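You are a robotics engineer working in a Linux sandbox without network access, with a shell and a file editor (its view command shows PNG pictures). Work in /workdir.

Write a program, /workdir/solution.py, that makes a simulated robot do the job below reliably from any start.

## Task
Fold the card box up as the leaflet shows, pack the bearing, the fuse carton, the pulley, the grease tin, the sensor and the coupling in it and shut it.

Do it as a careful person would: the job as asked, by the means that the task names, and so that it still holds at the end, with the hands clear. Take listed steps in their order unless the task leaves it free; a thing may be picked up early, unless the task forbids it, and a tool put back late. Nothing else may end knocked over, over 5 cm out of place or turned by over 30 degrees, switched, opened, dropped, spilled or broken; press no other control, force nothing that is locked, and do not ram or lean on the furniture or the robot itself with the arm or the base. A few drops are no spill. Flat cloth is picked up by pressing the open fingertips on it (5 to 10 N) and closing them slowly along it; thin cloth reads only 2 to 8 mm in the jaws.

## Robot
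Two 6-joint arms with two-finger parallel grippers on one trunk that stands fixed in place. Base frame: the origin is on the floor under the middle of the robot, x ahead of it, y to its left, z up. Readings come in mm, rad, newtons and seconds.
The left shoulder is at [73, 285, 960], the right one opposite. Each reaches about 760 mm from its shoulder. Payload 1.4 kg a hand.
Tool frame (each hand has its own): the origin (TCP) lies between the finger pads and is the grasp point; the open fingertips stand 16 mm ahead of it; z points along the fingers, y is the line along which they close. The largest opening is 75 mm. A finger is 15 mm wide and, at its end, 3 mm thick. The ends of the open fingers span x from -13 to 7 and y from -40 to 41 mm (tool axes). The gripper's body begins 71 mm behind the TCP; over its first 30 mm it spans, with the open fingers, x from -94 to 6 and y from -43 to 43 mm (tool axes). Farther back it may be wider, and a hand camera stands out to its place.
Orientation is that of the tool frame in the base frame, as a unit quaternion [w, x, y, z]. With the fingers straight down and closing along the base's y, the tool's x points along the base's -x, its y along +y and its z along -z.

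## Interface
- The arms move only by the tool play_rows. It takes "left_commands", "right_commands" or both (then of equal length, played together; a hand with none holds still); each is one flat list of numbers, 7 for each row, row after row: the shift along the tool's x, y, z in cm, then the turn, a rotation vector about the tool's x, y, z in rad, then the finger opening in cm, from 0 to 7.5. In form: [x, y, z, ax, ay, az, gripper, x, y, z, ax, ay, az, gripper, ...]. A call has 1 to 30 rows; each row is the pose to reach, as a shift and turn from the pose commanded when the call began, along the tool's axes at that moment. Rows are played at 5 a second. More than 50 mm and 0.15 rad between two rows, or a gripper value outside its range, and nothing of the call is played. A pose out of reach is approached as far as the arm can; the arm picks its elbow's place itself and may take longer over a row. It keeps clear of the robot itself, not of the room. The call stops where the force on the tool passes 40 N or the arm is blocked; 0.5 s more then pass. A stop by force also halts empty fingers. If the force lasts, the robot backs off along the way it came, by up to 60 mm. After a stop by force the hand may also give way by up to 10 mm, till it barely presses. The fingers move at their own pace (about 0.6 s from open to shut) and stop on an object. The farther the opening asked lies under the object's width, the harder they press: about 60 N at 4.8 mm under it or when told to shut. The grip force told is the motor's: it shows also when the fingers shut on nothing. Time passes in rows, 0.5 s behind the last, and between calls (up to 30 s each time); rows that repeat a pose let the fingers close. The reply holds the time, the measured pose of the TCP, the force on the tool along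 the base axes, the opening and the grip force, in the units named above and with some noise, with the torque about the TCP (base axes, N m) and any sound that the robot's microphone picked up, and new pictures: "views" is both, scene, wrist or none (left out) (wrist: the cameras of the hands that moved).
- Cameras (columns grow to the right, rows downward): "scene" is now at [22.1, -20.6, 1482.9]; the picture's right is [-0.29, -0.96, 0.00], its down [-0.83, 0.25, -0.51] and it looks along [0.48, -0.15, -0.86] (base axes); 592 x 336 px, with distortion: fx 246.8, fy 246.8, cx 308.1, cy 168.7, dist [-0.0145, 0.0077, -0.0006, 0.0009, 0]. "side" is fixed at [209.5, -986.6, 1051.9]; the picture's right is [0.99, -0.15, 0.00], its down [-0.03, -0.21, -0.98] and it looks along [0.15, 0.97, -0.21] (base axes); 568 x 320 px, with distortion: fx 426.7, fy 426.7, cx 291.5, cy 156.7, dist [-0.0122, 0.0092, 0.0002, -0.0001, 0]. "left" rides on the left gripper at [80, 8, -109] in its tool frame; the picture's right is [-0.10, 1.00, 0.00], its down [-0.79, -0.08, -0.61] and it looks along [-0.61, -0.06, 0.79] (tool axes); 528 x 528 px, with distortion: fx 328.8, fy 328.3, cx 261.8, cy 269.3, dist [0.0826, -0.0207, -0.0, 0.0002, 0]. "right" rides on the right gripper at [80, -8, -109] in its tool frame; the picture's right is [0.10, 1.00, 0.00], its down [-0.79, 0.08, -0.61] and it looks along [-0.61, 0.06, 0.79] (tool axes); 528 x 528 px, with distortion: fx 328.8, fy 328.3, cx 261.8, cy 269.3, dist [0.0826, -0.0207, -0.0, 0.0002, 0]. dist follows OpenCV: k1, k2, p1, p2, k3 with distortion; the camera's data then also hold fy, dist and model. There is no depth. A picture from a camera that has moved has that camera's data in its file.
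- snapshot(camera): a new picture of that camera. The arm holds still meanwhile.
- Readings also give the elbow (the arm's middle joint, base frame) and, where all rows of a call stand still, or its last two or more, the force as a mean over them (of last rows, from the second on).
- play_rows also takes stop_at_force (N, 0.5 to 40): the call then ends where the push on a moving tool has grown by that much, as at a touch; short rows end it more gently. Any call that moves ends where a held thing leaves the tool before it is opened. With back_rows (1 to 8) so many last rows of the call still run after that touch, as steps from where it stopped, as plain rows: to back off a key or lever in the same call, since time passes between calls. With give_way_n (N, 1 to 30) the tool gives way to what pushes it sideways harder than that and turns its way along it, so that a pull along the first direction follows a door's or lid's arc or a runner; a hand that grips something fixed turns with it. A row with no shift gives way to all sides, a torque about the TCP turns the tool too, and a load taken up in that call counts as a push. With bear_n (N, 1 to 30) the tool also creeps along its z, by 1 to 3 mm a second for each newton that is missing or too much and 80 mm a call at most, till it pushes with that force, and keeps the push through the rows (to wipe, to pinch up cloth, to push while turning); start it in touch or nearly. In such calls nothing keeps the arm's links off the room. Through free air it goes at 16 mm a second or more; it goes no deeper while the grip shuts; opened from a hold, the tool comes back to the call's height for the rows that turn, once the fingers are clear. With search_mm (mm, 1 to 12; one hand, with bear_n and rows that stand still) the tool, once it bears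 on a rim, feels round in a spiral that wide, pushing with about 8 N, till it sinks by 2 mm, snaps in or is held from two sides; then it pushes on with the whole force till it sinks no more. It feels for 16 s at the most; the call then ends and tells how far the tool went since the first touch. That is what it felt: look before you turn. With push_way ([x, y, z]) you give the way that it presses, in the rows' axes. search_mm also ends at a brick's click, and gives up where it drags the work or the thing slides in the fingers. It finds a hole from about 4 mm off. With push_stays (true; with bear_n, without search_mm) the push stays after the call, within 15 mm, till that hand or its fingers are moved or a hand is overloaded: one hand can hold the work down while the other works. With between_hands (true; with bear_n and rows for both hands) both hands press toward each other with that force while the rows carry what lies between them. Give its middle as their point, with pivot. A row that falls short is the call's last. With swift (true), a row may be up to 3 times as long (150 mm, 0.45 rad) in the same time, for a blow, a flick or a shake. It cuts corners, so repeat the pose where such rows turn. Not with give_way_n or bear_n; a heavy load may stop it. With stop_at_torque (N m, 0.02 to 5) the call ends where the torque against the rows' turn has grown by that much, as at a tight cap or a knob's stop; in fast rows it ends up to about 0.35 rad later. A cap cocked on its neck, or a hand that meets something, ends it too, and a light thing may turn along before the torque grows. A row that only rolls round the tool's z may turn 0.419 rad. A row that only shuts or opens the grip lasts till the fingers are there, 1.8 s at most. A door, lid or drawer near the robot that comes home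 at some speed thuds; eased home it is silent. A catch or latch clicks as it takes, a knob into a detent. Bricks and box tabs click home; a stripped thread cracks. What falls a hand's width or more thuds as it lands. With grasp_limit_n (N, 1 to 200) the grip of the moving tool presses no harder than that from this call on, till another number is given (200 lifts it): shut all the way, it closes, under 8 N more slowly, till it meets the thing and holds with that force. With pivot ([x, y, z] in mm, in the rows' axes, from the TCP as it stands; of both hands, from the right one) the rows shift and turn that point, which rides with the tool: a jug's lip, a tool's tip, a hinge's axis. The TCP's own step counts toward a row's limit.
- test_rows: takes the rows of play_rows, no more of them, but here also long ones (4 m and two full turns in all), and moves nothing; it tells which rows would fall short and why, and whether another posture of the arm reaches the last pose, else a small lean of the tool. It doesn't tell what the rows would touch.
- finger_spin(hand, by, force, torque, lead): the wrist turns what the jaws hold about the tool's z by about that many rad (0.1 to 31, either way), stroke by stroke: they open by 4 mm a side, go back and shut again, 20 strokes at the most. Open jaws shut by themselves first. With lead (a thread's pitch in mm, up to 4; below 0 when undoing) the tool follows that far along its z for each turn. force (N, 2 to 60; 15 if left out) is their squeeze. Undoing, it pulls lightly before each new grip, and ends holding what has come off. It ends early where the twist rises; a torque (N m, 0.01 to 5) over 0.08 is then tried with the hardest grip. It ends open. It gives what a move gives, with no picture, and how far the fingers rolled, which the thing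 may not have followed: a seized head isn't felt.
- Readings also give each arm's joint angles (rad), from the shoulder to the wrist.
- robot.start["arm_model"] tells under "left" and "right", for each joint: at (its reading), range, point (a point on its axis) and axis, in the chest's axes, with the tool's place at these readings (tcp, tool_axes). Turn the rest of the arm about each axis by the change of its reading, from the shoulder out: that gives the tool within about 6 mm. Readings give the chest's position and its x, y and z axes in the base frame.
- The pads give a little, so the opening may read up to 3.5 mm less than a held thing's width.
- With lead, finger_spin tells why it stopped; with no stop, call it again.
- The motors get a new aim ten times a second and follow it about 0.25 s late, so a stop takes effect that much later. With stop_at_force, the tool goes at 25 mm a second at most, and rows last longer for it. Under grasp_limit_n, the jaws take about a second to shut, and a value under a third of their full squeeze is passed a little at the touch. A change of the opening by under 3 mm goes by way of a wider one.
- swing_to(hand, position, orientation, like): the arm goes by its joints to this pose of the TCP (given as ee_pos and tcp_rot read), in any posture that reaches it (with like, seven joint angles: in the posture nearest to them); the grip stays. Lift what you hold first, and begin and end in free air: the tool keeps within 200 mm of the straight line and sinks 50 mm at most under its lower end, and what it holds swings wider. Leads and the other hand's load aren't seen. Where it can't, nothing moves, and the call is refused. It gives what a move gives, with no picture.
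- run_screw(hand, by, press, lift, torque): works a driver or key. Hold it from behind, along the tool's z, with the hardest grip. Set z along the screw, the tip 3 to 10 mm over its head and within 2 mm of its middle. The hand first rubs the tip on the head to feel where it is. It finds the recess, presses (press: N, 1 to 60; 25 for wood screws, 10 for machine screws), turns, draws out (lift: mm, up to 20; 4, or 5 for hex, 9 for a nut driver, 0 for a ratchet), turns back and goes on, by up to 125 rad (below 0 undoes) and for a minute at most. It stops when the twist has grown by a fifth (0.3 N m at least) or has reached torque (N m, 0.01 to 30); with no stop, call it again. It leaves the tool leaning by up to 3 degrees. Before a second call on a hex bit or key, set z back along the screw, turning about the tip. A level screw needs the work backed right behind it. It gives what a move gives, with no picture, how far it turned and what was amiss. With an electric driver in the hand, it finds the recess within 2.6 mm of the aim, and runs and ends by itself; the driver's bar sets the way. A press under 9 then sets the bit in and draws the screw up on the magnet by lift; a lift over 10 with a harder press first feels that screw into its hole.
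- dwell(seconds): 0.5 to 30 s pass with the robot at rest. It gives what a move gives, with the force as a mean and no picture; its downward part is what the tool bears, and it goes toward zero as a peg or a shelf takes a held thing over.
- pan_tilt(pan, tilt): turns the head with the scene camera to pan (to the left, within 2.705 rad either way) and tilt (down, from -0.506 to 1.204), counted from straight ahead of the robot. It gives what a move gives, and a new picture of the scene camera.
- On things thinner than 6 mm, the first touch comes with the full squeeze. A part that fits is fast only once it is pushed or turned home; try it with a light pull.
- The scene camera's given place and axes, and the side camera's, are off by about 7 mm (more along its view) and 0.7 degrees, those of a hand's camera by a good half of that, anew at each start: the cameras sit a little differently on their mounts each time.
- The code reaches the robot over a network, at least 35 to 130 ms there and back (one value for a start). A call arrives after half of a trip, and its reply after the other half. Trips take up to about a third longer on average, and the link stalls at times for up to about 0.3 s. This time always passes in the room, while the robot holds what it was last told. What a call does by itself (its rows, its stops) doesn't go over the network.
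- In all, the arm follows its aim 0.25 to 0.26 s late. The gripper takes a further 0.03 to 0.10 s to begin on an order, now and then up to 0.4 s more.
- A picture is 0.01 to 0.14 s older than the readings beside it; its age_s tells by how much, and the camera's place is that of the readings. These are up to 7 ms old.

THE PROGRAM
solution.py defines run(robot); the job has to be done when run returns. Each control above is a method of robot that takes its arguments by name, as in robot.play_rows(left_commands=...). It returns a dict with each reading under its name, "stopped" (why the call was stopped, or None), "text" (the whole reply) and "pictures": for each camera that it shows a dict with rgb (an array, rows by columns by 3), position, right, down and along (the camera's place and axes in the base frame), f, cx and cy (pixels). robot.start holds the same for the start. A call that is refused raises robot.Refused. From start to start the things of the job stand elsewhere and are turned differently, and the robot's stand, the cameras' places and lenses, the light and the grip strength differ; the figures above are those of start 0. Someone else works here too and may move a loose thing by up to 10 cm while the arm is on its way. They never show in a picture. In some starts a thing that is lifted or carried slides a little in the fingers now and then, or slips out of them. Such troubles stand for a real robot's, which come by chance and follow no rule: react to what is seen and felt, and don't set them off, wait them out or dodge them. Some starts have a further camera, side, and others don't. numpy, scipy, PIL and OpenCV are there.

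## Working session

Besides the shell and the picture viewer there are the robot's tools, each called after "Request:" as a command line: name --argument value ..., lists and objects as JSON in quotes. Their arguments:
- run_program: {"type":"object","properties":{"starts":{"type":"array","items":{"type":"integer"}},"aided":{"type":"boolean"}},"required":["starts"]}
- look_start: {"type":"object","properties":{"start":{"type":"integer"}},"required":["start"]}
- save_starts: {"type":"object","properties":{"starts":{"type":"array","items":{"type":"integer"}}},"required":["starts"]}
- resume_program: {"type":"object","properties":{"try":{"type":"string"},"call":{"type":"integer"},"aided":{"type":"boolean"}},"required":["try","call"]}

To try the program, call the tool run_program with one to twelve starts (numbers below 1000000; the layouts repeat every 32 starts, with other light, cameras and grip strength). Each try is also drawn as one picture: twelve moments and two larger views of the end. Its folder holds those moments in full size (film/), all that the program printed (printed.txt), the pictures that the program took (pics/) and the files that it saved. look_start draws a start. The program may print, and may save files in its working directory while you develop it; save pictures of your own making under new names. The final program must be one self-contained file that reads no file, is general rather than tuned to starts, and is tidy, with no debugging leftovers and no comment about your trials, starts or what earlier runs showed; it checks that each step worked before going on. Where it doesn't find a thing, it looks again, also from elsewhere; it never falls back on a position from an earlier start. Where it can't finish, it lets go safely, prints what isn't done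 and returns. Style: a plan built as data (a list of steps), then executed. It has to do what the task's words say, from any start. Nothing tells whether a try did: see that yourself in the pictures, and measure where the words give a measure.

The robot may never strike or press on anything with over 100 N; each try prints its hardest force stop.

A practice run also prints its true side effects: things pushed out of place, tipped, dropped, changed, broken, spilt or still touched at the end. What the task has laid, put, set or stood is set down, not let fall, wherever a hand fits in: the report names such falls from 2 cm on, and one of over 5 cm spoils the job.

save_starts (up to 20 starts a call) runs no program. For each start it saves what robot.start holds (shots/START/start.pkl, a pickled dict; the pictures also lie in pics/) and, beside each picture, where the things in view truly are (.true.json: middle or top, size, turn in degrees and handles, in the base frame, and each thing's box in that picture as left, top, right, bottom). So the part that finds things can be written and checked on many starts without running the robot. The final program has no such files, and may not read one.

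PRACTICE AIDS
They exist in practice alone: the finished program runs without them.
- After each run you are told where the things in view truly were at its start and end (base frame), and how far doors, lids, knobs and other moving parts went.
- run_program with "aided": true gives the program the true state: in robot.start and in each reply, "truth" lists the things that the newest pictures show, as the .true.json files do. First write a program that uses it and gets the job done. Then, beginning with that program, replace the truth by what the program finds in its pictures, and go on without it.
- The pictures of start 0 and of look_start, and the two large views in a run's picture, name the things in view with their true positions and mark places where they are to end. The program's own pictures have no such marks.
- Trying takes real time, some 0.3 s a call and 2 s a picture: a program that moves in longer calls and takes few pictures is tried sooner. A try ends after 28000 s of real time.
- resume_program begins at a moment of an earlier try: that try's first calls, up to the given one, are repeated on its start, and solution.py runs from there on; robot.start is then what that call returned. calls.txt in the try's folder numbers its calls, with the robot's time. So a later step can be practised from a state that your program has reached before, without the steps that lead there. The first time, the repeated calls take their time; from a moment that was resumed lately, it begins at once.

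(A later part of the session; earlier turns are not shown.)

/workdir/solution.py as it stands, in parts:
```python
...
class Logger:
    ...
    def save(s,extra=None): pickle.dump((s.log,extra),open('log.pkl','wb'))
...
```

View /tmp/a.png

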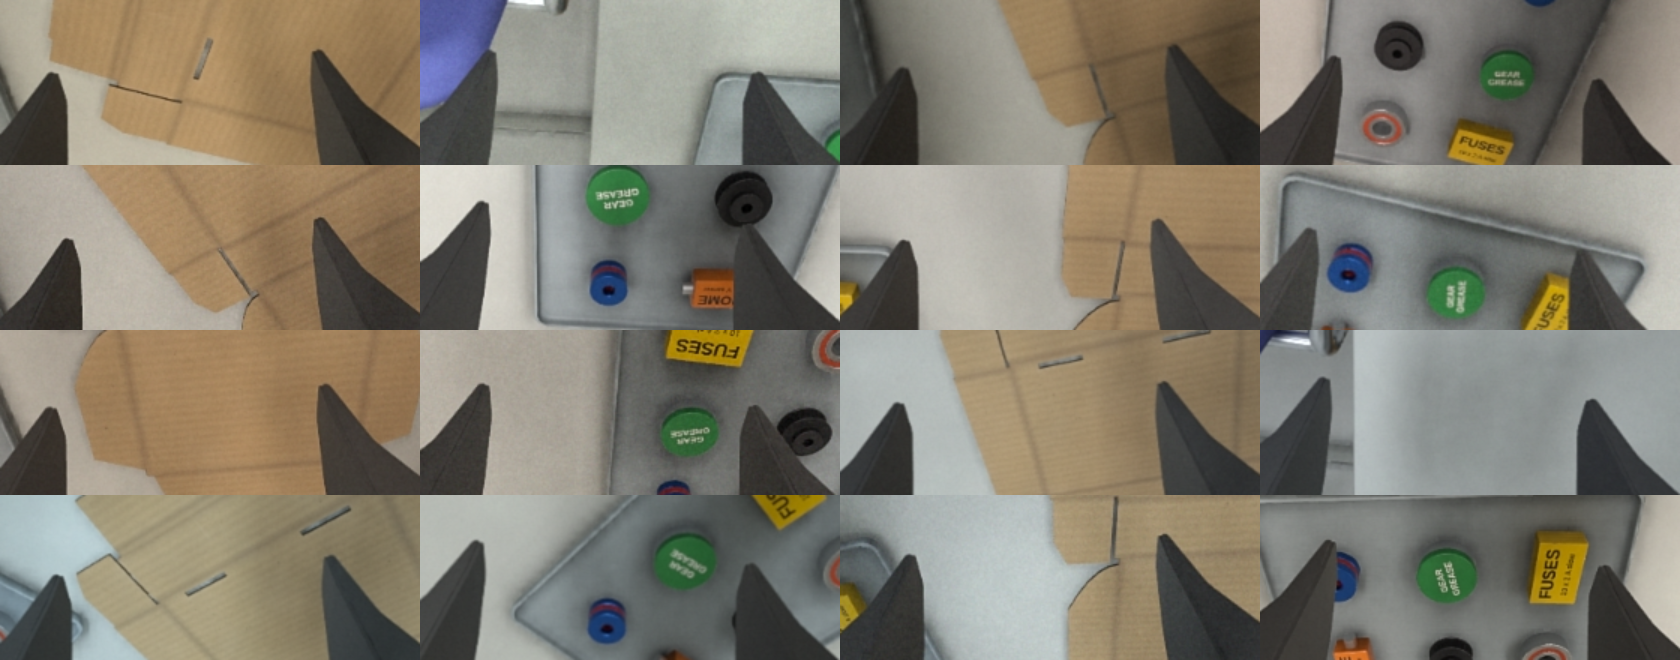

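```bash
cd /workdir && mkdir -p src && cat > src/a_math.py <<'EOF'
import numpy as np
import cv2
from scipy.ndimage import gaussian_filter, gaussian_filter1d, map_coordinates
from scipy.spatial.transform import Rotation

HANDS = ('left', 'right')
EX, EY, EZ = np.eye(3)
TIP = np.array([1.0, 0.0, 16.0])    # middle of the shut fingertips, tool frame (mm)
DOWN = np.diag([-1.0, 1.0, -1.0])   # fingers down, camera toward the robot


class Trouble(Exception):
    """A step did not work and could not be put right."""


def vec(*v):
    return np.array(v, float)


def unit(v):
    return np.asarray(v, float) / np.linalg.norm(v)


def turn(w):
    """Rotation matrix of a rotation vector."""
    return cv2.Rodrigues(np.asarray(w, float))[0]


def rotvec(R):
    return Rotation.from_matrix(R).as_rotvec()


def rx(deg):
    return turn(EX * np.radians(deg))


def ry(deg):
    return turn(EY * np.radians(deg))


def rz(deg):
    return turn(EZ * np.radians(deg))


def from_quat(q):
    return Rotation.from_quat([q[1], q[2], q[3], q[0]]).as_matrix()


def to_quat(R):
    x, y, z, w = Rotation.from_matrix(R).as_quat()
    return [float(w), float(x), float(y), float(z)]


def wrap(a):
    return (a + np.pi) % (2 * np.pi) - np.pi


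def aim(z, x):
    """Tool axes with the fingers along z and the camera side toward x."""
    z = unit(z)
    x = unit(x - z * np.dot(x, z))
    return np.array([x, np.cross(z, x), z]).T


class Kinematics:
    """Closed-form kinematics of one arm, with the link lengths taken from its arm model."""
    JOINTS = [0, 1, 3, 4, 5, 6]

    def __init__(self, start, hand):
        model = start['arm_model'][hand]
        self.side = 1.0 if hand == 'left' else -1.0
        self.limits = np.array(model['range'], float)[self.JOINTS]
        points = np.array(model['point'], float)[self.JOINTS] + start['chest position']
        axes = np.array(model['axis'], float)[self.JOINTS]
        tcp = np.array(model['tcp'], float) + start['chest position']
        q = np.array(model['at'], float)[self.JOINTS]
        _, R1, R2, R3, R4, _, R = self._frames(q)
        wrist = points[4] + axes[4] * np.dot(points[5] - points[4], axes[4])
        self.foot = vec(points[0, 0], points[0, 1], points[1, 2])
        self.links = [Q.T @ d * vec(1, 0, 1) for Q, d in (
            (R1, points[1] - self.foot), (R2, points[2] - points[1]), (R3, points[3] - points[2]),
            (R4, wrist - points[3]), (R, tcp - wrist))]

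    def _frames(self, q):
        R1 = turn(-self.side * q[0] * EZ)
        R2 = R1 @ turn(q[1] * EY)
        R3 = R1 @ turn((q[1] + q[2] - np.pi / 2) * EY)
        R4 = R1 @ turn((q[1] + q[2] + q[3] - np.pi) * EY)
        R5 = R4 @ turn(self.side * (q[4] - np.pi / 2) * EX)
        return np.eye(3), R1, R2, R3, R4, R5, R5 @ turn(self.side * q[5] * EZ) @ DOWN

    def chain(self, q):
        """TCP, tool axes, and a point and the direction of each joint axis."""
        _, R1, R2, R3, R4, R5, R = self._frames(q)
        steps = [Q @ link for Q, link in zip((R1, R2, R3, R4, R), self.links)]
        shoulder, elbow, knuckle, wrist, tcp = self.foot + np.cumsum(steps, 0)
        points = np.array([self.foot, shoulder, elbow, knuckle, wrist, wrist])
        axes = np.array([-self.side * EZ, R1[:, 1], R1[:, 1], R1[:, 1], self.side * R4[:, 0], self.side * R5[:, 2]])
        return tcp, R, points, axes

    def forward(self, q):
        return self.chain(q)[:2]

    def jacobian(self, q, point):
        _, _, points, axes = self.chain(q)
        return np.vstack([np.cross(axes, point - points).T, axes.T])

    def inverse(self, p, R):
        """Joint angles for a TCP pose, and how far inside their ranges they are (below 0: out of reach)."""
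        offset, upper, fore, neck, tool = self.links
        wrist = p - R @ tool - self.foot
        heading = np.arctan2(wrist[1], wrist[0])
        M = turn(-heading * EZ) @ R @ DOWN
        pitch = np.arctan2(M[0, 2], M[2, 2])
        lean = -np.arcsin(np.clip(M[1, 2], -1, 1))
        roll = np.arctan2(M[1, 0], M[1, 1])
        d = vec(np.hypot(wrist[0], wrist[1]), 0, wrist[2]) - offset - turn(pitch * EY) @ neck
        a, b, c = np.linalg.norm(upper), np.linalg.norm(fore), np.linalg.norm(d)
        slack = (a + b - c - 4) / 100
        c = np.clip(c, abs(a - b) + 1, a + b - 1e-3)
        q2 = np.arctan2(d[0], d[2]) - np.arccos((a * a + c * c - b * b) / (2 * a * c)) - np.arctan2(upper[0], upper[2])
        rest = d * c / np.linalg.norm(d) - turn(q2 * EY) @ upper
        q3 = wrap(np.arctan2(rest[0], rest[2]) - np.arctan2(fore[0], fore[2]) - q2) + np.pi / 2
        q = vec(-self.side * heading, q2, q3, wrap(pitch + np.pi - q2 - q3),
                self.side * lean + np.pi / 2, self.side * roll)
        return q, min(slack, (q - self.limits[:, 0]).min(), (self.limits[:, 1] - q).min())
EOF
cat > dev/t_kin.py <<'EOF'
exec(open('src/a_math.py').read())
import pickle
np.set_printoptions(precision=2,suppress=True,linewidth=200)
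for s in(0,3,10):
  d=pickle.load(open(f'shots/{s}/start.pkl','rb'))
  for h in HANDS:
    K=Kinematics(d,h);print(K.foot,K.links)
    q=np.array(d[h+'_joint angles'])[K.JOINTS];p,R=K.forward(q);print(p-d[h+'_ee_pos'],np.degrees(rotvec(R@from_quat(d[h+'_tcp_rot']).T)),K.inverse(p,R)[0]-q)
rng=np.random.default_rng(0)
print(max(np.abs(K.inverse(*K.forward(q))[0]-q).max() for q in rng.uniform([-1,0,.8,-1,.3,-2],[1,1,2,1.5,2.8,2],(300,6))))
# tips
def tips(v):
    out=[]
    for u0,v0 in TIPS0:
        w=v[v0-25:v0+45,u0-35:u0+35]
        dark=np.median(w[-8:,30:40].min(1));light=np.percentile(w[:35],50)
        m=(w<(dark+light)/2).astype(np.uint8)
        n,lab=cv2.connectedComponents(m);k=np.bincount(lab[-1][lab[-1]>0]).argmax();ys,xs=np.nonzero(lab==k)
        top=ys.min();out.append((u0-35+xs[ys<=top+2].mean(),v0-25+top-.5))
    return np.array(out)
for h in HANDS:
    TIPS0=[(171,241),(341,226)] if h=='left' else [(173,223),(349,240)]
    A=[]
    for s in range(32):
        d=pickle.load(open(f'shots/{s}/start.pkl','rb'));p=d['pictures'][h]
        t=tips(p['rgb'].max(2).astype(float));A.append(t.ravel())
    A=np.array(A);print(h,np.median(A,0),A.std(0));t=np.median(A,0).reshape(2,2)
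    x=cv2.undistortPoints(t[None],np.array([[p['f'],0,p['cx']],[0,p['fy'],p['cy']],[0,0,1]]),p['dist'])[:,0]
    K=Kinematics(d,h);a,B=K.forward(np.array(d[h+'_joint angles'])[K.JOINTS]);Rm=B.T@np.array([p['right'],p['down'],p['along']]).T;tm=B.T@(p['position']-a);print(tm,Rm.T.round(4).tolist())
    for xx in x:
        r=Rm@np.r_[xx,1];print(tm+r*(16-tm[2])/r[2])
EOF
python3 dev/t_kin.py
```

```text
[ 60.1 299.9 960. ] [array([20.04, -0.  ,  0.  ]), array([  0.03,   0.  , 263.98]), array([244.91,   0.  ,  60.06]), array([ -0.03,  -0.  , -74.04]), array([ 44.  ,  -0.  , 166.32])]
[-0.22 -0.17  0.1 ] [ 0.    0.08 -0.05] [ 0.  0. -0.  0.  0.  0.]
[  60.1 -300.1  960. ] [array([20.04,  0.  ,  0.  ]), array([ -0.05,  -0.  , 264.04]), array([245.04,   0.  ,  59.96]), array([ -0.04,  -0.  , -74.04]), array([ 43.98,  -0.  , 166.24])]
[ 0.13 -0.4  -0.11] [-0.06  0.12  0.06] [ 0. -0.  0.  0.  0.  0.]
[ 59.9 299.9 960.1] [array([19.97, -0.  ,  0.  ]), array([ -0.04,  -0.  , 264.01]), array([245.1 ,   0.  ,  59.94]), array([ -0.04,   0.  , -73.99]), array([ 43.99,  -0.  , 166.24])]
[-0.47 -0.13  0.18] [-0.08 -0.02 -0.07] [ 0. -0. -0.  0.  0.  0.]
[  59.9 -300.1  960.1] [array([20.05,  0.  ,  0.  ]), array([ -0.1 ,  -0.  , 263.99]), array([245.07,   0.  ,  59.99]), array([  0.  ,   0.  , -73.95]), array([ 43.99,  -0.  , 166.3 ])]
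[-0.19 -0.2  -0.19] [0.   0.06 0.06] [ 0. -0.  0. -0.  0.  0.]
[ 60.  300.  959.9] [array([19.97, -0.  ,  0.  ]), array([  0.03,   0.  , 263.99]), array([245.01,   0.  ,  60.07]), array([  0.01,  -0.  , -74.02]), array([ 44.01,   0.  , 166.37])]
[-0.05  0.64 -0.5 ] [0.04 0.12 0.17] [ 0.  0. -0.  0.  0.  0.]
[  60.  -300.   959.9] [array([19.97,  0.  ,  0.  ]), array([  0.05,  -0.  , 263.96]), array([245.  ,   0.  ,  60.01]), array([ -0.01,  -0.  , -74.01]), array([ 43.97,   0.  , 166.23])]
[0.24 0.12 0.13] [-0.05 -0.02 -0.  ] [ 0.  0. -0.  0.  0.  0.]
3.3306690738754696e-15
left [170.28 233.5  347.17 216.5 ] [12.14  9.11 13.59 10.26]
[  80.27    6.44 -109.9 ] [[-0.097, 0.9953, -0.0008], [-0.7874, -0.0774, -0.6116], [-0.6088, -0.0587, 0.7912]]
[  7.35 -41.34  16.  ]
[ 8.28 36.21 16.  ]
right [171.31 220.   349.91 235.5 ] [10.91 10.81 11.11  9.21]
[  80.98   -7.7  -110.14] [[0.0983, 0.9952, -0.0013], [-0.786, 0.0768, -0.6134], [-0.6104, 0.0614, 0.7898]]
[  6.57 -39.44  16.  ]
[ 6.41 39.44 16.  ]
```

```bash
cd /workdir && cat > src/b_box.py <<'EOF'


# ---------------------------------------------------------------------------------------------
# The card box. Box frame: origin on the table under the middle of the base, x to the box's
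# right, y toward its lid, z up. Outlines are those of the flat blank (mm, anticlockwise).
# ---------------------------------------------------------------------------------------------
CARD = 3.0
TABLE = 740.0


def mirrored(outline):
    return [(-x, y) for x, y in outline[::-1]]


def symmetric(half):
    return half + mirrored(half)


SIDE = [(91.5, -73), (140.7, -73), (140.7, 73), (91.5, 73)]
FRONT_EAR = [(95, -73), (95, -133), (129, -133), (138.5, -112), (138.5, -73)]
BACK_EAR = [(95.5, 73), (138.5, 73), (138.5, 112), (130, 131), (95.5, 131)]
WING = [(88, 132), (95, 133.5), (105, 139), (118, 158), (128, 178), (128, 247), (88, 264.4)]
# name: (parent, point on the crease, axis that the fold turns about, outline)
PANELS = {
    'base': (None, None, None, symmetric([(91.5, -76.5), (91.5, 76.5)])),
    'side_r': ('base', (91.5, 0), -EY, SIDE),
    'side_l': ('base', (-91.5, 0), EY, mirrored(SIDE)),
    'ear_fr': ('side_r', (0, -73), -EX, FRONT_EAR),
    'ear_fl': ('side_l', (0, -73), -EX, mirrored(FRONT_EAR)),
    'ear_br': ('side_r', (0, 73), EX, BACK_EAR),
    'ear_bl': ('side_l', (0, 73), EX, mirrored(BACK_EAR)),
    'front': ('base', (0, -76.5), -EX, symmetric([(93, -125.7), (93, -76.5)])),
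    'top': ('front', (0, -125.7), -EX, symmetric([(89.5, -132.5), (89.5, -125.7)])),
    'inner': ('top', (0, -132.5), -EX, symmetric([(86.5, -177.7), (89.3, -132.5)])),
    'back': ('base', (0, 76.5), EX, symmetric([(92, 76.5), (92, 125.7)])),
    'lid': ('back', (0, 125.7), EX, symmetric([(88, 125.7), (88, 270)])),
    'wing_r': ('lid', (88, 0), -EY, WING),
    'wing_l': ('lid', (-88, 0), EY, mirrored(WING)),
    'tuck': ('lid', (0, 270), EX, symmetric([(82.5, 270), (71, 312)])),
}
NAMES = list(PANELS)
FOLDS = NAMES[1:]
TABS = [(35, -181), (65, -181)]
SLOT = [(33, -67.3), (69, -67.3), (69, -72.3), (33, -72.3)]


def panel_poses(angles):
    """(R, t) of every panel in the box frame, for fold angles in degrees (0 where not given)."""
    poses = {'base': (np.eye(3), np.zeros(3))}
    for name in FOLDS:
        parent, point, axis, _ = PANELS[name]
        R, t = poses[parent]
        Q, c = turn(axis * np.radians(angles.get(name, 0.0))), vec(*point, CARD / 2)
        poses[name] = (R @ Q, t + R @ (c - Q @ c))
    return poses


def on_panel(name, angles, x, y, z=CARD / 2):
    """Where the point (x, y, z) of the flat blank lies once it is folded."""
    R, t = panel_poses(angles)[name]
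    return R @ vec(x, y, z) + t


def carried_by(fold):
    """The panels that move when this crease is folded."""
    names = [fold]
    for name in FOLDS:
        if PANELS[name][0] in names:
            names.append(name)
    return names
EOF
cat > dev/c_see0.py <<'EOF'


def _samples():
    rows = []
    def add(panel, a, b, kind, step=5.0):
        a, b = vec(*a), vec(*b); L = np.linalg.norm(b - a); n = max(1, int(L / step))
        for t in (np.arange(n) + .5) / n:
            rows.append((NAMES.index(panel), kind, *(a + (b - a) * t), *((b - a) / L)))
    for name, (parent, point, axis, outline) in PANELS.items():
        hinges = [(vec(*PANELS[n][1]), PANELS[n][2][:2], n) for n in FOLDS if n == name or PANELS[n][0] == name]
        for a, b in zip(outline, outline[1:] + outline[:1]):
            on = [n for c, ax, n in hinges if all(abs((p[0] - c[0]) * ax[1] - (p[1] - c[1]) * ax[0]) < .1 for p in (a, b))]
            if not on:
                if name == 'inner' and a[1] == b[1]:
                    for sg in (1, -1):
                        add(name, *[(sg * x, y) for x, y in TABS][::sg], 0)
                    add(name, (-30, a[1]), (30, a[1]), 0)
                else:
                    add(name, a, b, 0)
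            elif name in on and name not in ('top', 'inner', 'front'):
                add(name, a, b, 1, 7.0)
    for slot in (SLOT, mirrored(SLOT)):
        add('base', slot[0], slot[1], 0); add('base', slot[2], slot[3], 0)
    return np.array(rows)


SAMPLES = _samples()
TIP_SEEN = np.array([[6.5, -39.3, 16.0], [6.5, 39.3, 16.0]])


class Picture:
    def __init__(self, camera, data, joints=None, slack=None):
        self.camera, self.data, self.joints, self.slack = camera, data, joints, slack
        self.rgb = data['rgb'].astype(np.float32)
        self.R = Rotation.from_matrix(np.array([data['right'], data['down'], data['along']]).T).as_matrix()
        self.t = np.array(data['position'], float)
        self.K = np.array([[data['f'], 0, data['cx']], [0, data.get('fy', data['f']), data['cy']], [0, 0, 1]])
        self.dist = np.array(data.get('dist', np.zeros(5)), float)
        self.warm = gaussian_filter(self.rgb[..., 0] - self.rgb[..., 2], 0.7)
        self.grey = gaussian_filter(self.rgb.mean(2), 0.7)

    def pixels(self, Y):
        z = np.maximum(Y[..., 2], 1e-3)
        x, y = Y[..., 0] / z, Y[..., 1] / z
        r2 = np.minimum(x * x + y * y, 3.0)
        k1, k2, p1, p2, k3 = self.dist
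        d = 1 + r2 * (k1 + r2 * (k2 + r2 * k3))
        return np.stack([self.K[0, 0] * (x * d + 2 * p1 * x * y + p2 * (r2 + 2 * x * x)) + self.K[0, 2],
                         self.K[1, 1] * (y * d + p1 * (r2 + 2 * y * y) + 2 * p2 * x * y) + self.K[1, 2]], -1)

    def rays(self, uv):
        xy = cv2.undistortPoints(np.array(uv, float).reshape(1, -1, 2), self.K, self.dist).reshape(-1, 2)
        return np.c_[xy, np.ones(len(xy))]


def sample(image, uv, order=1, outside=0.0):
    return map_coordinates(image, [uv[..., 1], uv[..., 0]], order=order, cval=outside)


OFFSET = {'left': slice(0, 6), 'right': slice(12, 18)}
MOUNT = {'left': slice(6, 12), 'right': slice(18, 24), 'scene': slice(24, 30)}
BOX = slice(30, 36)
ANGLE = slice(36, 50)
SHAKE = slice(50, 56)
PLAY = vec(.005, .001, .001, .002, .002, .001)


class World:
    def __init__(self, kin):
        self.kin = kin
        self.x = np.zeros(56); self.x[32] = TABLE
        arm = [.025] * 3 + [.04] * 3 + [4.] * 3 + [.007] * 3
        self.P = np.diag(np.array(arm * 2 + [7.] * 3 + [.012] * 3 + [20, 20, 1, 1e-3, 1e-3, .1] + [1e-3] * 14 + [1] * 6) ** 2)

    def box(self, x=None):
        b = (self.x if x is None else x)[BOX]
        return turn(vec(b[3], b[4], 0)) @ turn(EZ * b[5]), b[:3]

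    def angles(self, x=None):
        return dict(zip(FOLDS, np.degrees((self.x if x is None else x)[ANGLE])))

    def camera(self, pic, x=None):
        x = self.x if x is None else x
        m, s = x[MOUNT[pic.camera]], x[SHAKE]
        R, t = pic.R @ turn(m[3:]), pic.t + pic.R @ m[:3]
        if pic.camera in HANDS:
            k = self.kin[pic.camera]
            (p0, R0), (p1, R1) = k.forward(pic.joints), k.forward(pic.joints + x[OFFSET[pic.camera]] - PLAY * pic.slack)
            R, t = R1 @ R0.T @ R, p1 + R1 @ R0.T @ (t - p0)
        return turn(s[3:]) @ R, t + s[:3]

    def twists(self, pic, x):
        R, t = self.camera(pic, x)
        out = np.zeros((6, len(x)))
        for part in (MOUNT[pic.camera], OFFSET.get(pic.camera), SHAKE):
            for i in range(part.start, part.stop) if part else ():
                y = x.copy(); y[i] += 1e-5
                R2, t2 = self.camera(pic, y); D = R2 @ R.T
                out[:, i] = np.r_[t2 - t, D[2, 1], D[0, 2], D[1, 0]] / 1e-5
        return R, t, out

    def solve(self, x, J, r, sigma, soft):
        info = np.linalg.inv(self.P); d = np.zeros(len(x))
        for k in range(7):
            e = (r - J @ d) / sigma
            w = 1 / sigma ** 2 / (1 + (e / max(1.2, soft / (1 + k))) ** 2)
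            H = info + J.T @ (J * w[:, None])
            d = np.linalg.solve(H, J.T @ (w * r) + info @ (self.x - x))
        return x + d, np.linalg.inv(H), r - J @ d

    def fit_tips(self, pic, uv, half):
        p, B = self.kin[pic.camera].forward(pic.joints)
        pts = (TIP_SEEN + [[0, 37.5 - half, 0], [0, half - 37.5, 0]]) @ B.T + p
        def model(x):
            m = x[MOUNT[pic.camera]]
            return pic.pixels((pts - pic.t - pic.R @ m[:3]) @ (pic.R @ turn(m[3:]))).ravel()
        x = self.x.copy()
        for _ in range(3):
            J = np.array([(model(x + e * 1e-5) - model(x)) / 1e-5 for e in np.eye(len(x))]).T
            x, P, e = self.solve(x, J, uv.ravel() - model(x), np.full(4, .8), 100)
        self.x, self.P = x, P

    def fit_flat(self, pic, ranges=(8, 4, 3), mask=None):
        self.x[SHAKE] = 0; self.P[SHAKE, :] = 0; self.P[:, SHAKE] = 0
        self.P[SHAKE, SHAKE] = np.diag(np.array([.7] * 3 + [.003] * 3 if pic.camera in HANDS else [.1] * 3 + [1e-4] * 3) ** 2)
        x = self.x.copy(); S = SAMPLES
        keep = ~((S[:, 1] == 0) & (np.abs(S[:, 2]) > 90) & (np.abs(S[:, 2]) < 97) & (np.abs(S[:, 3]) < 128)); S = S[keep]
        if pic.camera == 'scene': S = S[(S[:, 1] == 0) & (S[:, 0] > 0)]
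        dark = cv2.dilate(((pic.grey < .55 * np.percentile(pic.grey, 75)) & (pic.warm < .25 * pic.grey)).astype(np.uint8), np.ones((3, 3)))
        dark = cv2.dilate(cv2.morphologyEx(dark, cv2.MORPH_OPEN, np.ones((7, 7))), np.ones((3, 3))).astype(float)
        for rg in ranges:
            Rc, tc, T = self.twists(pic, x); Rb, tb = self.box(x)
            X = np.c_[S[:, 2:4], np.full(len(S), CARD)] @ Rb.T + tb
            along = np.c_[S[:, 4:6], np.zeros(len(S))] @ Rb.T; out = np.cross(along, Rb[:, 2])
            see = lambda X: pic.pixels((X - tc) @ Rc)
            uv = see(X); d = see(X + along) - uv; d /= np.linalg.norm(d, axis=1)[:, None] + 1e-9; n = np.c_[d[:, 1], -d[:, 0]]
            n *= np.sign(((see(X + out) - uv) * n).sum(1))[:, None]
            s = np.arange(-rg - 6, rg + 6.01, .5); line = uv[:, None] + n[:, None] * s[None, :, None]
            bad = sample(dark, line, 0, 1) > 0
            w = sample(pic.warm, line); g = (np.roll(w, 2, 1) - np.roll(w, -2, 1)) / 10
            v = gaussian_filter1d(sample(pic.grey, line), 2, 1); g2 = ((np.roll(v, 10, 1) + np.roll(v, -10, 1)) / 2 - v) / 2
            g = np.where(S[:, 1:2] == 0, g, g2 * (rg <= 8))
            g[bad | np.roll(bad, 4, 1) | np.roll(bad, -4, 1)] = 0; g[:, :12] = 0; g[:, -12:] = 0
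            k = np.clip(g.argmax(1), 1, len(s) - 2); i = np.arange(len(k))
            ok = (g[i, k] > 1) & (k > 12) & (k < len(s) - 13) & ~bad[:, len(s) // 2] & ((X - tc) @ Rc[:, 2] > 30)
            off = s[k] + .5 * np.clip(.5 * (g[i, k - 1] - g[i, k + 1]) / (g[i, k - 1] - 2 * g[i, k] + g[i, k + 1] - 1e-6), -1, 1)
            G = np.stack([((see(X + e * .1) - uv) * n).sum(1) * 10 for e in np.eye(3)], 1)
            J = -np.c_[G, np.cross(X - tc, G)] @ T
            J[:, BOX] = np.c_[G, np.cross(X - tb, G)]
            x, P, e = self.solve(x, J[ok], off[ok], np.where(S[ok, 1] == 0, 1., 1.6) * max(1, rg / 6), rg)
        self.x, self.P = x, P
        return ok.sum(), np.median(np.abs(e))

    def ortho(self, pic, xs, ys, z=TABLE + CARD):
        R, t = self.camera(pic); gx, gy = np.meshgrid(xs, ys, indexing='ij')
        return pic.pixels((np.stack([gx, gy, gx * 0 + z], -1) - t) @ R)

    def find_blank(self, pic):
        xs, ys = np.arange(-100, 1000, 5.), np.arange(-600, 900, 5.)
        uv = self.ortho(pic, xs, ys)
        hue = np.log((pic.rgb[..., 0] + 8) / (pic.rgb[..., 2] + 8)); hue -= np.median(hue)
        seen = sample(np.clip((hue - .12) / .2, 0, 1) * (pic.grey > .3 * np.median(pic.grey)), uv).astype(np.float32)
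        best = (-1e9,)
        for yaw in np.arange(-180, 180, 3.):
            T = np.zeros((150, 150), np.uint8)
            for *_, outline in PANELS.values():
                cv2.fillPoly(T, [np.round(((np.array(outline) @ rz(yaw)[:2, :2].T)[:, ::-1] / 5 + 75) * 16).astype(np.int32)], 1, shift=4)
            T = 2. * T - cv2.dilate(T, np.ones((11, 11)))
            _, score, _, at = cv2.minMaxLoc(cv2.matchTemplate(seen, T.astype(np.float32), cv2.TM_CCORR))
            best = max(best, (score / (T > 0).sum(), xs[at[1] + 75], ys[at[0] + 75], np.radians(yaw)))
        self.x[[30, 31, 35]] = best[1:]
        return best[0]


def find_tips(world, pics):
    pic = pics[0]; v = np.max([p.rgb.max(2) / np.percentile(p.rgb.max(2), 80) for p in pics], 0)
    p, B = world.kin[pic.camera].forward(pic.joints); out = []
    for u0, v0 in np.round(pic.pixels((TIP_SEEN @ B.T + p - pic.t) @ pic.R)).astype(int):
        w = gaussian_filter(v[v0 - 45:v0 + 70, u0 - 60:u0 + 60], .6)
        level = (np.percentile(w[-10:], 15) + np.median(w[:30])) / 2
        n, lab = cv2.connectedComponents((w < level).astype(np.uint8))
        ys, xs = np.nonzero(lab == np.bincount(lab[-1][lab[-1] > 0]).argmax())
        top = ys.min(); u = xs[ys <= top + 2].mean()
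        column = w[max(top - 4, 0):top + 5, int(round(u))]
        y = max(top - 4, 0) - .5 + np.clip((column - column[-1]) / (column[0] - column[-1] + 1e-6), 0, 1).sum()
        out.append((u0 - 60 + u, v0 - 45 + y))
    return np.array(out)
EOF
cat > src/d_move.py <<'EOF'


# ---------------------------------------------------------------------------------------------
# Moving the arms
# ---------------------------------------------------------------------------------------------
FRICTION = vec(.004, .013, .008, .009, .009, .009)   # how far each joint trails its command (rad)


class Arm:
    """What one arm was told and where it got to. Poses are those of the fingertips, as they truly lie."""

    def __init__(self, hand, world, reading):
        self.hand, self.world, self.kin = hand, world, world.kin[hand]
        self.read(reading)
        self.told = self.q.copy()       # the commanded joint angles
        self.goal = self.q.copy()       # the joint angles that the command is meant to bring about
        self.lead = np.zeros(6)         # the part of the command that overcomes friction
        self.push = np.zeros(6)         # the part that overcomes a load
        self.grip = self.width

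    def read(self, reading):
        get = lambda name: reading[f'{self.hand}_{name}']
        q = np.array(get('joint angles'), float)[self.kin.JOINTS]
        J = self.kin.jacobian(q, self.kin.forward(q)[0])[:3]
        self.q = q + J.T @ np.linalg.solve(J @ J.T + 1e4 * np.eye(3), get('ee_pos') - self.kin.forward(q)[0])
        self.width, self.force = float(get('grip_width')), np.array(get('wrist_force'), float)

    @property
    def slack(self):
        return np.tanh((self.told - self.q) / .004)

    def true(self, q, slack=0.0):
        p, R = self.kin.forward(q + self.world.x[OFFSET[self.hand]] - PLAY * slack)
        return p + R @ TIP, R

    @property
    def pose(self):
        return self.true(self.q, self.slack)

    @property
    def aimed(self):
        return self.true(self.goal, self.lead / FRICTION)

    def joints(self, p, R):
        """Motor angles that put the fingertips at a pose, and their margin to the joints' ends."""
        q, margin = self.kin.inverse(p - R @ TIP, R)
        motor = q - self.world.x[OFFSET[self.hand]]
        return motor, min(margin + .05, (motor - self.kin.limits[:, 0]).min(), (self.kin.limits[:, 1] - motor).min())

    def commands(self, goals):
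        """Joint commands that lead through the goals, each joint led by its friction."""
        out = []
        for goal in goals:
            step = goal + PLAY * self.lead / FRICTION - self.goal
            self.lead = np.clip(self.lead + 12 * step, -FRICTION, FRICTION)
            self.goal = goal + PLAY * self.lead / FRICTION
            out.append(np.clip(self.goal + self.lead + self.push, self.kin.limits[:, 0] + .01, self.kin.limits[:, 1] - .01))
        return out

    def rows(self, commands, grips):
        p0, R0 = self.kin.forward(self.told)
        out = []
        for q, grip in zip(commands, grips):
            p, R = self.kin.forward(q)
            out += [*(R0.T @ (p - p0) / 10), *rotvec(R0.T @ R), grip / 10]
        self.told = commands[-1]
        return [float(v) for v in out]
EOF
cat > dev/e_exp.py <<'EOF'


import pickle, os, sys, time
from PIL import Image
np.set_printoptions(precision=1, suppress=True, linewidth=200)
TRUTH = {'side_r': 'right side', 'side_l': 'left side', 'ear_fr': 'right front ear', 'ear_fl': 'left front ear', 'ear_br': 'right back ear', 'ear_bl': 'left back ear', 'front': 'front wall', 'top': 'wall top', 'inner': 'inner wall', 'back': 'back wall', 'lid': 'lid', 'wing_r': 'right lid wing', 'wing_l': 'left lid wing'}
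SHORT = {'card box ' + v: k for k, v in TRUTH.items()}


class Cell:
    def __init__(self, robot):
        self.robot = robot; self.reply = robot.start
        self.world = World({h: Kinematics(robot.start, h) for h in HANDS})
        self.arms = {h: Arm(h, self.world, robot.start) for h in HANDS}
        self.calls = 0; self.pics = []; self.angle = {}; self.states = {}

    def __getstate__(self):
        return {k: v for k, v in self.__dict__.items() if k not in ('robot', 'pics', 'reply', 'states')}

    def call(self, name, **kw):
        r = getattr(self.robot, name)(**kw); self.calls += 1
        if 'time_s' in r:
            self.reply = r
            for a in self.arms.values(): a.read(r)
        extra = [l for l in r['text'].split('\n') if not l.startswith(('time_s', 'left_', 'right_', 'chest', 'head pan', 'taken')) and 'joints allow' not in l]
        if extra: print('   !!', self.calls, extra)
        self.truth = r.get('truth', [])
        return r

    def mark(self, name=''):
        print('MARK', self.calls, name, 't', self.reply['time_s'])
        keep = dict(calls=self.calls, x=self.world.x.copy(), P=self.world.P.copy(), angle=dict(self.angle), kin={h: self.world.kin[h].__dict__ for h in HANDS},
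                    arms={h: {k: v for k, v in a.__dict__.items() if k not in ('world', 'kin')} for h, a in self.arms.items()})
        pickle.dump(keep, open(f'state_{self.calls}.pkl', 'wb'))

    @classmethod
    def resume(cls, robot, path):
        d = pickle.load(open(path, 'rb')); c = cls.__new__(cls); c.robot = robot; c.reply = robot.start; c.pics = []
        kin = {}
        for h in HANDS: kin[h] = Kinematics.__new__(Kinematics); kin[h].__dict__.update(d['kin'][h])
        c.world = World(kin); c.world.x, c.world.P = d['x'], d['P']; c.calls = d['calls']; c.angle = d['angle']; c.arms = {}
        for h in HANDS:
            a = c.arms[h] = Arm.__new__(Arm); a.__dict__.update(d['arms'][h]); a.world = c.world; a.kin = kin[h]
        return c

    def play(self, goals, grips={}, **kw):
        n = max(len(g) for g in goals.values()); cmd = {}; gr = {}
        for h, g in goals.items():
            a = self.arms[h]; cmd[h] = a.commands(list(g) + [g[-1]] * (n - len(g)))
            gr[h] = [grips.get(h, a.grip)] * n; a.grip = gr[h][-1]
        for i in range(0, n, 30):
            self.call('play_rows', **{h + '_commands': self.arms[h].rows(cmd[h][i:i + 30], gr[h][i:i + 30]) for h in cmd}, **kw)

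    def path(self, hand, poses, step=25., box=True):
        a = self.arms[hand]; p0, R0 = a.aimed; out = []; Rb, tb = self.world.box()
        for p, R in poses:
            if box: p, R = Rb @ p + tb, Rb @ R
            w = rotvec(R0.T @ R); n = int(max(1, np.ceil(np.linalg.norm(p - p0) / step), np.ceil(np.linalg.norm(w) / .085)))
            for i in range(1, n + 1):
                q, m = a.joints(p0 + (p - p0) * i / n, R0 @ turn(w * i / n))
                if m < .02: raise Trouble(f'{hand} cannot reach {p0 + (p - p0) * i / n} {np.round(q,2).tolist()} {m}')
                out.append(q)
            p0, R0 = p, R
        return out

    def joint_path(self, hand, p, R, box=True):
        a = self.arms[hand]; Rb, tb = self.world.box()
        if box: p, R = Rb @ p + tb, Rb @ R
        q, m = a.joints(p, R)
        if m < .02: raise Trouble(f'{hand} cannot reach {p} {np.round(q,2).tolist()} {m}')
        n = 1
        while True:
            qs = [a.goal + (q - a.goal) * i / n for i in range(n + 1)]; F = [a.kin.forward(k) for k in qs]
            if all(np.linalg.norm(u[0] - v[0]) < 30 and np.linalg.norm(rotvec(u[1].T @ v[1])) < .1 for u, v in zip(F, F[1:])): return qs[1:]
            n += 1

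    def go(self, hand, *poses, grip=None, step=25., box=True, **kw):
        self.play({hand: self.path(hand, poses, step, box)}, {} if grip is None else {hand: grip}, **kw)

    def swing(self, hand, p, R, grip=None, box=True):
        self.play({hand: self.joint_path(hand, p, R, box)}, {} if grip is None else {hand: grip})

    def at(self, hand):
        p, R = self.arms[hand].pose; Rb, tb = self.world.box()
        return Rb.T @ (p - tb), Rb.T @ R

    def say(self, hand, note=''):
        a = self.arms[hand]; Rb, tb = self.world.box()
        print(self.calls, note, hand, 'at', self.at(hand)[0], 'aim', Rb.T @ (a.aimed[0] - tb), 'F', Rb.T @ a.force, 'w', a.width, self.told())

    def told(self):
        out = {SHORT.get(t['name'], t['name']): round(t['now']) for t in self.truth if 'now' in t and abs(t['now']) > .7}
        b = [t for t in self.truth if t['name'] == 'card box']
        return str(out).replace("'", '') + (f" box {b[0]['centre']} {b[0]['yaw']} {b[0]['tilt']}" if b else '')

    def look(self, camera):
        r = self.call('snapshot', camera=camera); d = r['pictures'][camera]
        a = self.arms.get(camera)
        pic = Picture(camera, d, a.q.copy() if a else None, a.slack if a else None)
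        Image.fromarray(d['rgb']).save(f'p{self.calls:03d}_{camera}.png')
        pickle.dump(dict(camera=camera, data=d, joints=pic.joints, slack=pic.slack, truth=r.get('truth'), x=self.world.x.copy(), P=self.world.P.copy(), q={h: a.q.copy() for h, a in self.arms.items()}, width={h: a.width for h, a in self.arms.items()}, kin={h: self.world.kin[h].__dict__ for h in HANDS}), open(f'p{self.calls:03d}_{camera}.pkl', 'wb'))
        return pic

    def park(self, hands=HANDS):
        self.play({h: self.joint_path(h, vec(230, 480 * self.arms[h].kin.side, 960), rz(40 * self.arms[h].kin.side) @ DOWN, False) for h in hands})

    def calibrate(self):
        w = self.world
        self.park()
        self.call('pan_tilt', pan=0.1, tilt=1.05)
        pic = self.look('scene'); print('blank', w.find_blank(pic), w.fit_flat(pic, (6, 4, 2, 2)), w.x[BOX], np.degrees(w.x[35]), self.told())
        for h in HANDS:
            a = self.arms[h]; Rb, tb = w.box(); pics = []
            out = unit((tb - a.kin.foot) * [1, 1, 0]); heading = np.degrees(np.arctan2(out[1], out[0]))
            for roll, pitch, lean, dist, shift in [(0, -10, 0, 190, 0), (60, -20, 20, 130, 30), (-60, -20, -20, 130, 30), (0, -45, 0, 110, -20), (0, 5, 0, 110, -60)]:
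                for extra in range(0, 50, 5):
                    R = rz(heading) @ ry(pitch - extra) @ rx(lean) @ rz(roll) @ DOWN
                    p = tb + out * shift - R @ vec(20, 0, dist)
                    if a.joints(p, R)[1] > .1: break
                self.swing(h, p, R, box=False); pics.append(self.look(h))
            uv = find_tips(w, pics); w.fit_tips(pics[0], uv, a.width / 2)
            for i, pic in enumerate(pics):
                print(h, w.fit_flat(pic, (45, 30, 15, 8, 4, 3) if i < 2 else (20, 8, 4, 3)), w.x[SHAKE] * [1, 1, 1, 57, 57, 57])
            print(h, 'tips', uv.ravel(), 'off', w.x[OFFSET[h]] * 1000, 'mount', w.x[MOUNT[h]] * [1, 1, 1, 57, 57, 57], 'box', w.x[BOX], np.degrees(w.x[35]))
            self.park([h])
        self.mark('calibrated')


def lean_tool(out, lean, x):
    """Tool whose wrist leans toward out by lean degrees; camera side toward x."""
    return aim(-(unit(out) * np.sin(np.radians(lean)) + EZ * np.cos(np.radians(lean))), x)
EOF
cat > dev/mk.sh <<'EOF'
#!/bin/bash
cd /workdir; cat src/a_math.py src/b_box.py dev/c_see0.py src/d_move.py dev/e_exp.py - > solution.py; python3 -m py_compile solution.py
EOF
chmod +x dev/mk.sh; dev/mk.sh <<'EOF'
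def run(robot):
    c = Cell(robot); print(os.getcwd(), os.path.exists('/workdir/dev'))
    c.calibrate()
    # touch tests
    for h, x in (('right', 30), ('left', -30)):
        s = c.arms[h].kin.side
        R = lean_tool(vec(-s, -.6, 0), 30, vec(0, -1, 0))
        c.swing(h, vec(x, 0, 60), R, grip=0); c.say(h)
        for z in (20, 12, 8, 5, 2, -2, -8, -15, -25, -35):
            c.go(h, (vec(x, 0, z), R)); c.call('dwell', seconds=.5); c.say(h)
        if h == 'right': c.go(h, (vec(x, 0, 60), R)); c.park([h])
    c.look('left'); c.mark()
EOF
```

```text
(no output)
```

Request:
run_program --starts '[30]' --aided true

```text
start 30: the program ran to its end; ended at 115 s after 70 calls; force stops 0; side effects: spares is still touched; picture: runs/006_start30/film.png
truly, at the start (base frame, mm): card box middle [422.0, 59.0, 741.0], turned -92.0 degrees; bearing middle [550.0, -186.0, 752.0], turned 177.0 degrees; card box inside top [424.0, 59.0, 743.0], turned -92.0 degrees; fuse carton middle [461.0, -174.0, 753.0], turned 168.0 degrees; pulley middle [539.0, -265.0, 754.0], turned 172.0 degrees; grease tin middle [450.0, -253.0, 753.0], turned -176.0 degrees; sensor middle [524.0, -344.0, 753.0], turned 175.0 degrees; coupling middle [439.0, -332.0, 755.0], turned 172.0 degrees; card box inner wall middle [265.0, 65.0, 741.0], turned to 0.0 degrees (shut 90.0, open 0.0); card box wall top middle [293.0, 64.0, 741.0], turned to -0.0 degrees (shut 90.0, open 0.0); card box front wall middle [321.0, 63.0, 741.0], turned to -0.0 degrees (shut 90.0, open 0.0); card box right front ear middle [316.0, -53.0, 741.0], turned to -0.0 degrees (shut 90.0, open 0.0); card box right side middle [418.0, -57.0, 741.0], turned to 0.0 degrees (shut 90.0,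 open 0.0); card box left front ear middle [323.0, 179.0, 741.0], turned to -0.0 degrees (shut 90.0, open 0.0); spares tray middle [495.0, -259.0, 746.0], turned 172.0 degrees; card box left side middle [426.0, 176.0, 741.0], turned to 0.0 degrees (shut 90.0, open 0.0)
truly, at the end (base frame, mm): card box middle [450.0, 58.0, 741.0], turned -92.0 degrees; bearing middle [550.0, -186.0, 752.0], turned 177.0 degrees; card box inside top [451.0, 58.0, 743.0], turned -92.0 degrees; fuse carton middle [461.0, -174.0, 753.0], turned 168.0 degrees; pulley middle [539.0, -265.0, 754.0], turned 172.0 degrees; grease tin middle [450.0, -253.0, 753.0], turned -176.0 degrees; sensor middle [524.0, -344.0, 753.0], turned 175.0 degrees; coupling middle [439.0, -332.0, 755.0], turned 172.0 degrees; card box front wall middle [348.0, 61.0, 741.0], turned to 0.0 degrees (shut 90.0, open 0.0); card box left side middle [453.0, 174.0, 742.0], turned to 0.1 degrees (shut 90.0, open 0.0); card box back wall middle [551.0, 54.0, 741.0], turned to 0.0 degrees (shut 90.0, open 0.0); card box wall top middle [320.0, 62.0, 741.0], turned to 0.0 degrees (shut 90.0, open 0.0); card box left front ear middle [351.0, 177.0, 742.0], turned to 0.0 degrees (shut 90.0, open 0.0); card box right side middle [446.0, -58.0, 742.0], turned to 0.2 degrees (shut 90.0, open 0.0); card box inner wall middle [293.0, 63.0, 742.0], turned to -0.0 degrees (shut 90.0, open 0.0); card box left back ear middle [554.0, 170.0, 742.0], turned to 0.2 degrees (shut 90.0, open 0.0)
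truly, parts that move: card box inner wall turns from 90 (shut) to 0 (open) degrees: 0 at the start, 0 to 0 on the way, -0 at the end; card box wall top turns from 90 (shut) to 0 (open) degrees: -0 at the start, -0 to -0 on the way, 0 at the end; card box front wall turns from 90 (shut) to 0 (open) degrees: -0 at the start, -0 to -0 on the way, 0 at the end; card box right front ear turns from 90 (shut) to 0 (open) degrees: -0 at the start, -0 to -0 on the way, -0 at the end; card box right side turns from 90 (shut) to 0 (open) degrees: 0 at the start, 0 to 0.2 on the way, 0.2 at the end; card box left front ear turns from 90 (shut) to 0 (open) degrees: -0 at the start, -0 to -0 on the way, 0 at the end; card box left side turns from 90 (shut) to 0 (open) degrees: 0 at the start, 0 to 0.1 on the way, 0.1 at the end; card box back wall turns from 90 (shut) to 0 (open) degrees: -0 at the start, -0 to -0 on the way, 0 at the end

MARK 25 calibrated t 60.5
26  right at [31.4 -2.4 57.8] aim [30. -0. 60.] F [ 2.7 -1.7  1.1] w 0.0 {} box [422.0, 59.0, 741.0] -92.0 0
28  right at [28.6 -1.5 21.1] aim [30. -0. 20.] F [-0.1 -0.1  1.3] w 0.0 {} box [422.0, 59.0, 741.0] -92.0 0
30  right at [28.2 -1.8 12.7] aim [30. -0. 12.] F [1.3 0.4 1.6] w 0.0 {} box [422.0, 59.0, 741.0] -92.0 0
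32  right at [27.7 -2.3  8.3] aim [30.  0.  8.] F [ 0.7 -0.6  1.7] w 0.0 {} box [422.0, 59.0, 741.0] -92.0 0
34  right at [28.9 -2.   4.7] aim [30. -0.  5.] F [-0.2  0.1  1.5] w 0.0 {} box [422.0, 59.0, 741.0] -92.0 0
36  right at [28.1 -2.   4.4] aim [30.  0.  2.] F [ 0.6 -0.4  2.1] w 0.0 {} box [422.0, 60.0, 741.0] -92.0 0
38  right at [26.3 -1.4  3.8] aim [30. -0. -2.] F [0.9 0.3 3.3] w 0.0 {} box [423.0, 61.0, 741.0] -92.0 0
40  right at [23.4 -0.1  3.7] aim [30. -0. -8.] F [ 2.7 -1.4  6. ] w 0.0 {} box [425.0, 63.0, 741.0] -92.0 0
42  right at [19.9  2.   3.1] aim [ 30.  -0. -15.] F [ 3.7 -2.9  7.7] w 0.0 {} box [427.0, 67.0, 741.0] -92.0 0
44  right at [13.8  6.8  2.3] aim [ 30.  -0. -25.] F [ 3.8 -2.7  9.2] w 0.0 {} box [431.0, 73.0, 741.0] -92.0 0
46  right at [ 7.5 13.1  1.9] aim [ 30.  -0. -35.] F [ 3.1 -2.8 11.3] w 0.0 {} box [436.0, 79.0, 741.0] -92.0 0
49  left at [-29.5  -1.   58.1] aim [-30.  -0.  60.] F [-0.5 -1.1  1.1] w 0.0 {} box [434.0, 77.0, 742.0] -92.0 0
51  left at [-28.2  -1.1  20. ] aim [-30.   0.  20.] F [-0.2 -0.8  1.2] w 0.0 {} box [434.0, 77.0, 742.0] -92.0 0
53  left at [-28.1  -0.5  11.5] aim [-30.   0.  12.] F [-0.2 -0.4  1.7] w 0.0 {} box [434.0, 77.0, 742.0] -92.0 0
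55  left at [-28.1  -0.8   7.9] aim [-30.  -0.   8.] F [ 0.4 -0.3  1.4] w 0.0 {} box [434.0, 77.0, 742.0] -92.0 0
57  left at [-28.3  -1.1   4.9] aim [-30.   0.   5.] F [ 0.4 -0.1  2. ] w 0.0 {} box [434.0, 77.0, 741.0] -92.0 0
59  left at [-27.8  -1.3   4.9] aim [-30.  -0.   2.] F [-0.9 -0.9  3. ] w 0.0 {} box [434.0, 77.0, 741.0] -92.0 0
61  left at [-26.7  -0.    4.6] aim [-30.  -0.  -2.] F [-1.  -1.7  5.4] w 0.0 {} box [435.0, 76.0, 741.0] -92.0 0
63  left at [-24.1   1.7   4.4] aim [-30.   0.  -8.] F [-1.3 -1.9  7.2] w 0.0 {} box [436.0, 73.0, 741.0] -92.0 0
65  left at [-21.7   4.8   4. ] aim [-30.   0. -15.] F [-1.8 -1.9  9.8] w 0.0 {} box [439.0, 70.0, 741.0] -92.0 0
67  left at [-17.8   9.8   3.5] aim [-30.  -0. -25.] F [-3.5 -4.6 12.7] w 0.0 {} box [442.0, 65.0, 741.0] -92.0 0
69  left at [-11.2  17.9   3.2] aim [-30.  -0. -35.] F [-4.5 -3.5 13.6] w 0.0 {} box [450.0, 58.0, 741.0] -92.0 0
MARK 70  t 114.8
```

```bash
cd /workdir/runs/; d=$(ls | tail -1); head -22 $d/printed.txt; tail -2 $d/calls.txt
```

```text
/workdir/runs/006_start30 True
blank 0.9166897827001306 (np.int64(276), np.float64(0.11492728927114806)) [426.8  55.8 739.8   0.   -0.   -1.6] -91.56648031564539 {} box [422.0, 59.0, 741.0] -92.0 0
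left (np.int64(338), np.float64(0.2922240961425665)) [ 0. -0.  0.  0.  0. -0.]
left (np.int64(324), np.float64(0.30942206997241417)) [-0.3  0.4 -0.   0.1  0.1 -0.1]
left (np.int64(212), np.float64(0.34468808975940374)) [ 0.3 -0.   1.3 -0.1  0.   0.2]
left (np.int64(356), np.float64(0.2621271516261346)) [ 0.2  0.5  0.5  0.1 -0.1 -0.3]
left (np.int64(255), np.float64(0.3544257155693954)) [ 1.4 -0.6 -0.9 -0.  -0.2  0.5]
left tips [178.  230.4 353.8 214. ] off [-11.2  -3.9  12.2 -13.  -17.2 -75.2] mount [-3.2  2.3 -2.7  0.1  0.2  0.2] box [425.1  62.6 738.6  -0.    0.   -1.6] -91.71093303372433
right (np.int64(345), np.float64(0.2895915898437655)) [ 0.3  0.2  0.2 -0.   0.   0. ]
right (np.int64(212), np.float64(0.33535994851285944)) [ 0.3  0.   0.2  0.1 -0.  -0.1]
right (np.int64(303), np.float64(0.20314417826006426)) [ 0.1 -0.2 -0.7 -0.   0.1  0.2]
right (np.int64(351), np.float64(0.2728082158051684)) [ 1.1 -0.9 -1.  -0.1  0.1  0.2]
right (np.int64(272), np.float64(0.36470104967467953)) [ 0.6  0.5 -0.1  0.2 -0.2 -0.1]
right tips [166.3 219.9 339.2 234.4] off [-31.4  21.2  -5.8  82.1  13.1 -55.3] mount [ 5.2  1.4 -4.4  0.5 -0.3  0. ] box [415.   48.8 739.   -0.    0.   -1.6] -93.85450856185362
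MARK 25 calibrated t 60.5
26  right at [31.4 -2.4 57.8] aim [30. -0. 60.] F [ 2.7 -1.7  1.1] w 0.0 {} box [422.0, 59.0, 741.0] -92.0 0
28  right at [28.6 -1.5 21.1] aim [30. -0. 20.] F [-0.1 -0.1  1.3] w 0.0 {} box [422.0, 59.0, 741.0] -92.0 0
30  right at [28.2 -1.8 12.7] aim [30. -0. 12.] F [1.3 0.4 1.6] w 0.0 {} box [422.0, 59.0, 741.0] -92.0 0
32  right at [27.7 -2.3  8.3] aim [30.  0.  8.] F [ 0.7 -0.6  1.7] w 0.0 {} box [422.0, 59.0, 741.0] -92.0 0
34  right at [28.9 -2.   4.7] aim [30. -0.  5.] F [-0.2  0.1  1.5] w 0.0 {} box [422.0, 59.0, 741.0] -92.0 0
36  right at [28.1 -2.   4.4] aim [30.  0.  2.] F [ 0.6 -0.4  2.1] w 0.0 {} box [422.0, 60.0, 741.0] -92.0 0
38  right at [26.3 -1.4  3.8] aim [30. -0. -2.] F [0.9 0.3 3.3] w 0.0 {} box [423.0, 61.0, 741.0] -92.0 0
69 114.8 s dwell
70 114.9 s snapshot
```

```bash
cd /workdir && cat >> dev/e_exp.py <<'EOF'


STIFF = vec(80, 80, 80, 10, 10, 10) * 1000.0


def load(c, hand, F):
    """Feed-forward for a force (box frame) that the fingertips are to exert."""
    a = c.arms[hand]; p, R = a.kin.forward(a.goal)
    a.push = a.kin.jacobian(a.goal, p + R @ TIP)[:3].T @ (c.world.box()[0] @ np.array(F, float)) / STIFF


def felt(c, hand):
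    a = c.arms[hand]; p, R = a.kin.forward(a.q); J = a.kin.jacobian(a.q, p + R @ TIP)[:3]
    return c.world.box()[0].T @ np.linalg.lstsq(J.T / STIFF[:, None] / FRICTION[:, None], (a.told - a.q - a.lead) / FRICTION, rcond=None)[0]


def hold(c, hand, p, R, grip, F=10):
    c.swing(hand, p + 40 * EZ, R, grip=grip); c.go(hand, (p + 6 * EZ, R), step=15); c.go(hand, (p, R), step=3)
    for f in (F / 3, 2 * F / 3, F):
        load(c, hand, (0, 0, -f)); c.go(hand, (p, R))
    c.say(hand, 'hold'); print('  felt', felt(c, hand))
EOF
dev/mk.sh <<'EOF'
def run(robot):
    c = Cell.resume(robot, '/workdir/runs/006_start30/state_25.pkl')
    hold(c, 'right', vec(35, 0, 4), lean_tool(EX, 25, EX), 75, 12)
    R = lean_tool(-EX, 35, -EY); h = 'left'
    c.swing(h, vec(-152, 0, 40), R, grip=0); c.go(h, (vec(-150, 0, 6), R), step=10); c.say(h); c.look(h); c.mark()
    load(c, h, (0, 0, -1)); c.go(h, (vec(-150, 0, 0), R), step=3); c.say(h)
    c.go(h, (vec(-140, 0, 0), R), step=2); c.say(h); c.look(h)
    load(c, h, (2.5, 0, -1)); c.go(h, (vec(-140, 0, 0), R)); c.say(h); c.look(h)
    for th in (5, 10, 20, 30, 45, 60, 75, 90):
        t = np.radians(th); d = vec(-np.cos(t), 0, np.sin(t)); n = vec(np.sin(t), 0, np.cos(t))
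        load(c, h, -2.5 * d + 1. * n); c.go(h, (vec(-91.5, 0, 1.5) + 49 * d, R), step=3); c.say(h, th); print('  felt', felt(c, h))
        if th in (10, 30, 60, 90): c.look(h)
    c.look('side'); c.mark()
EOF
```

```text
(no output)
```

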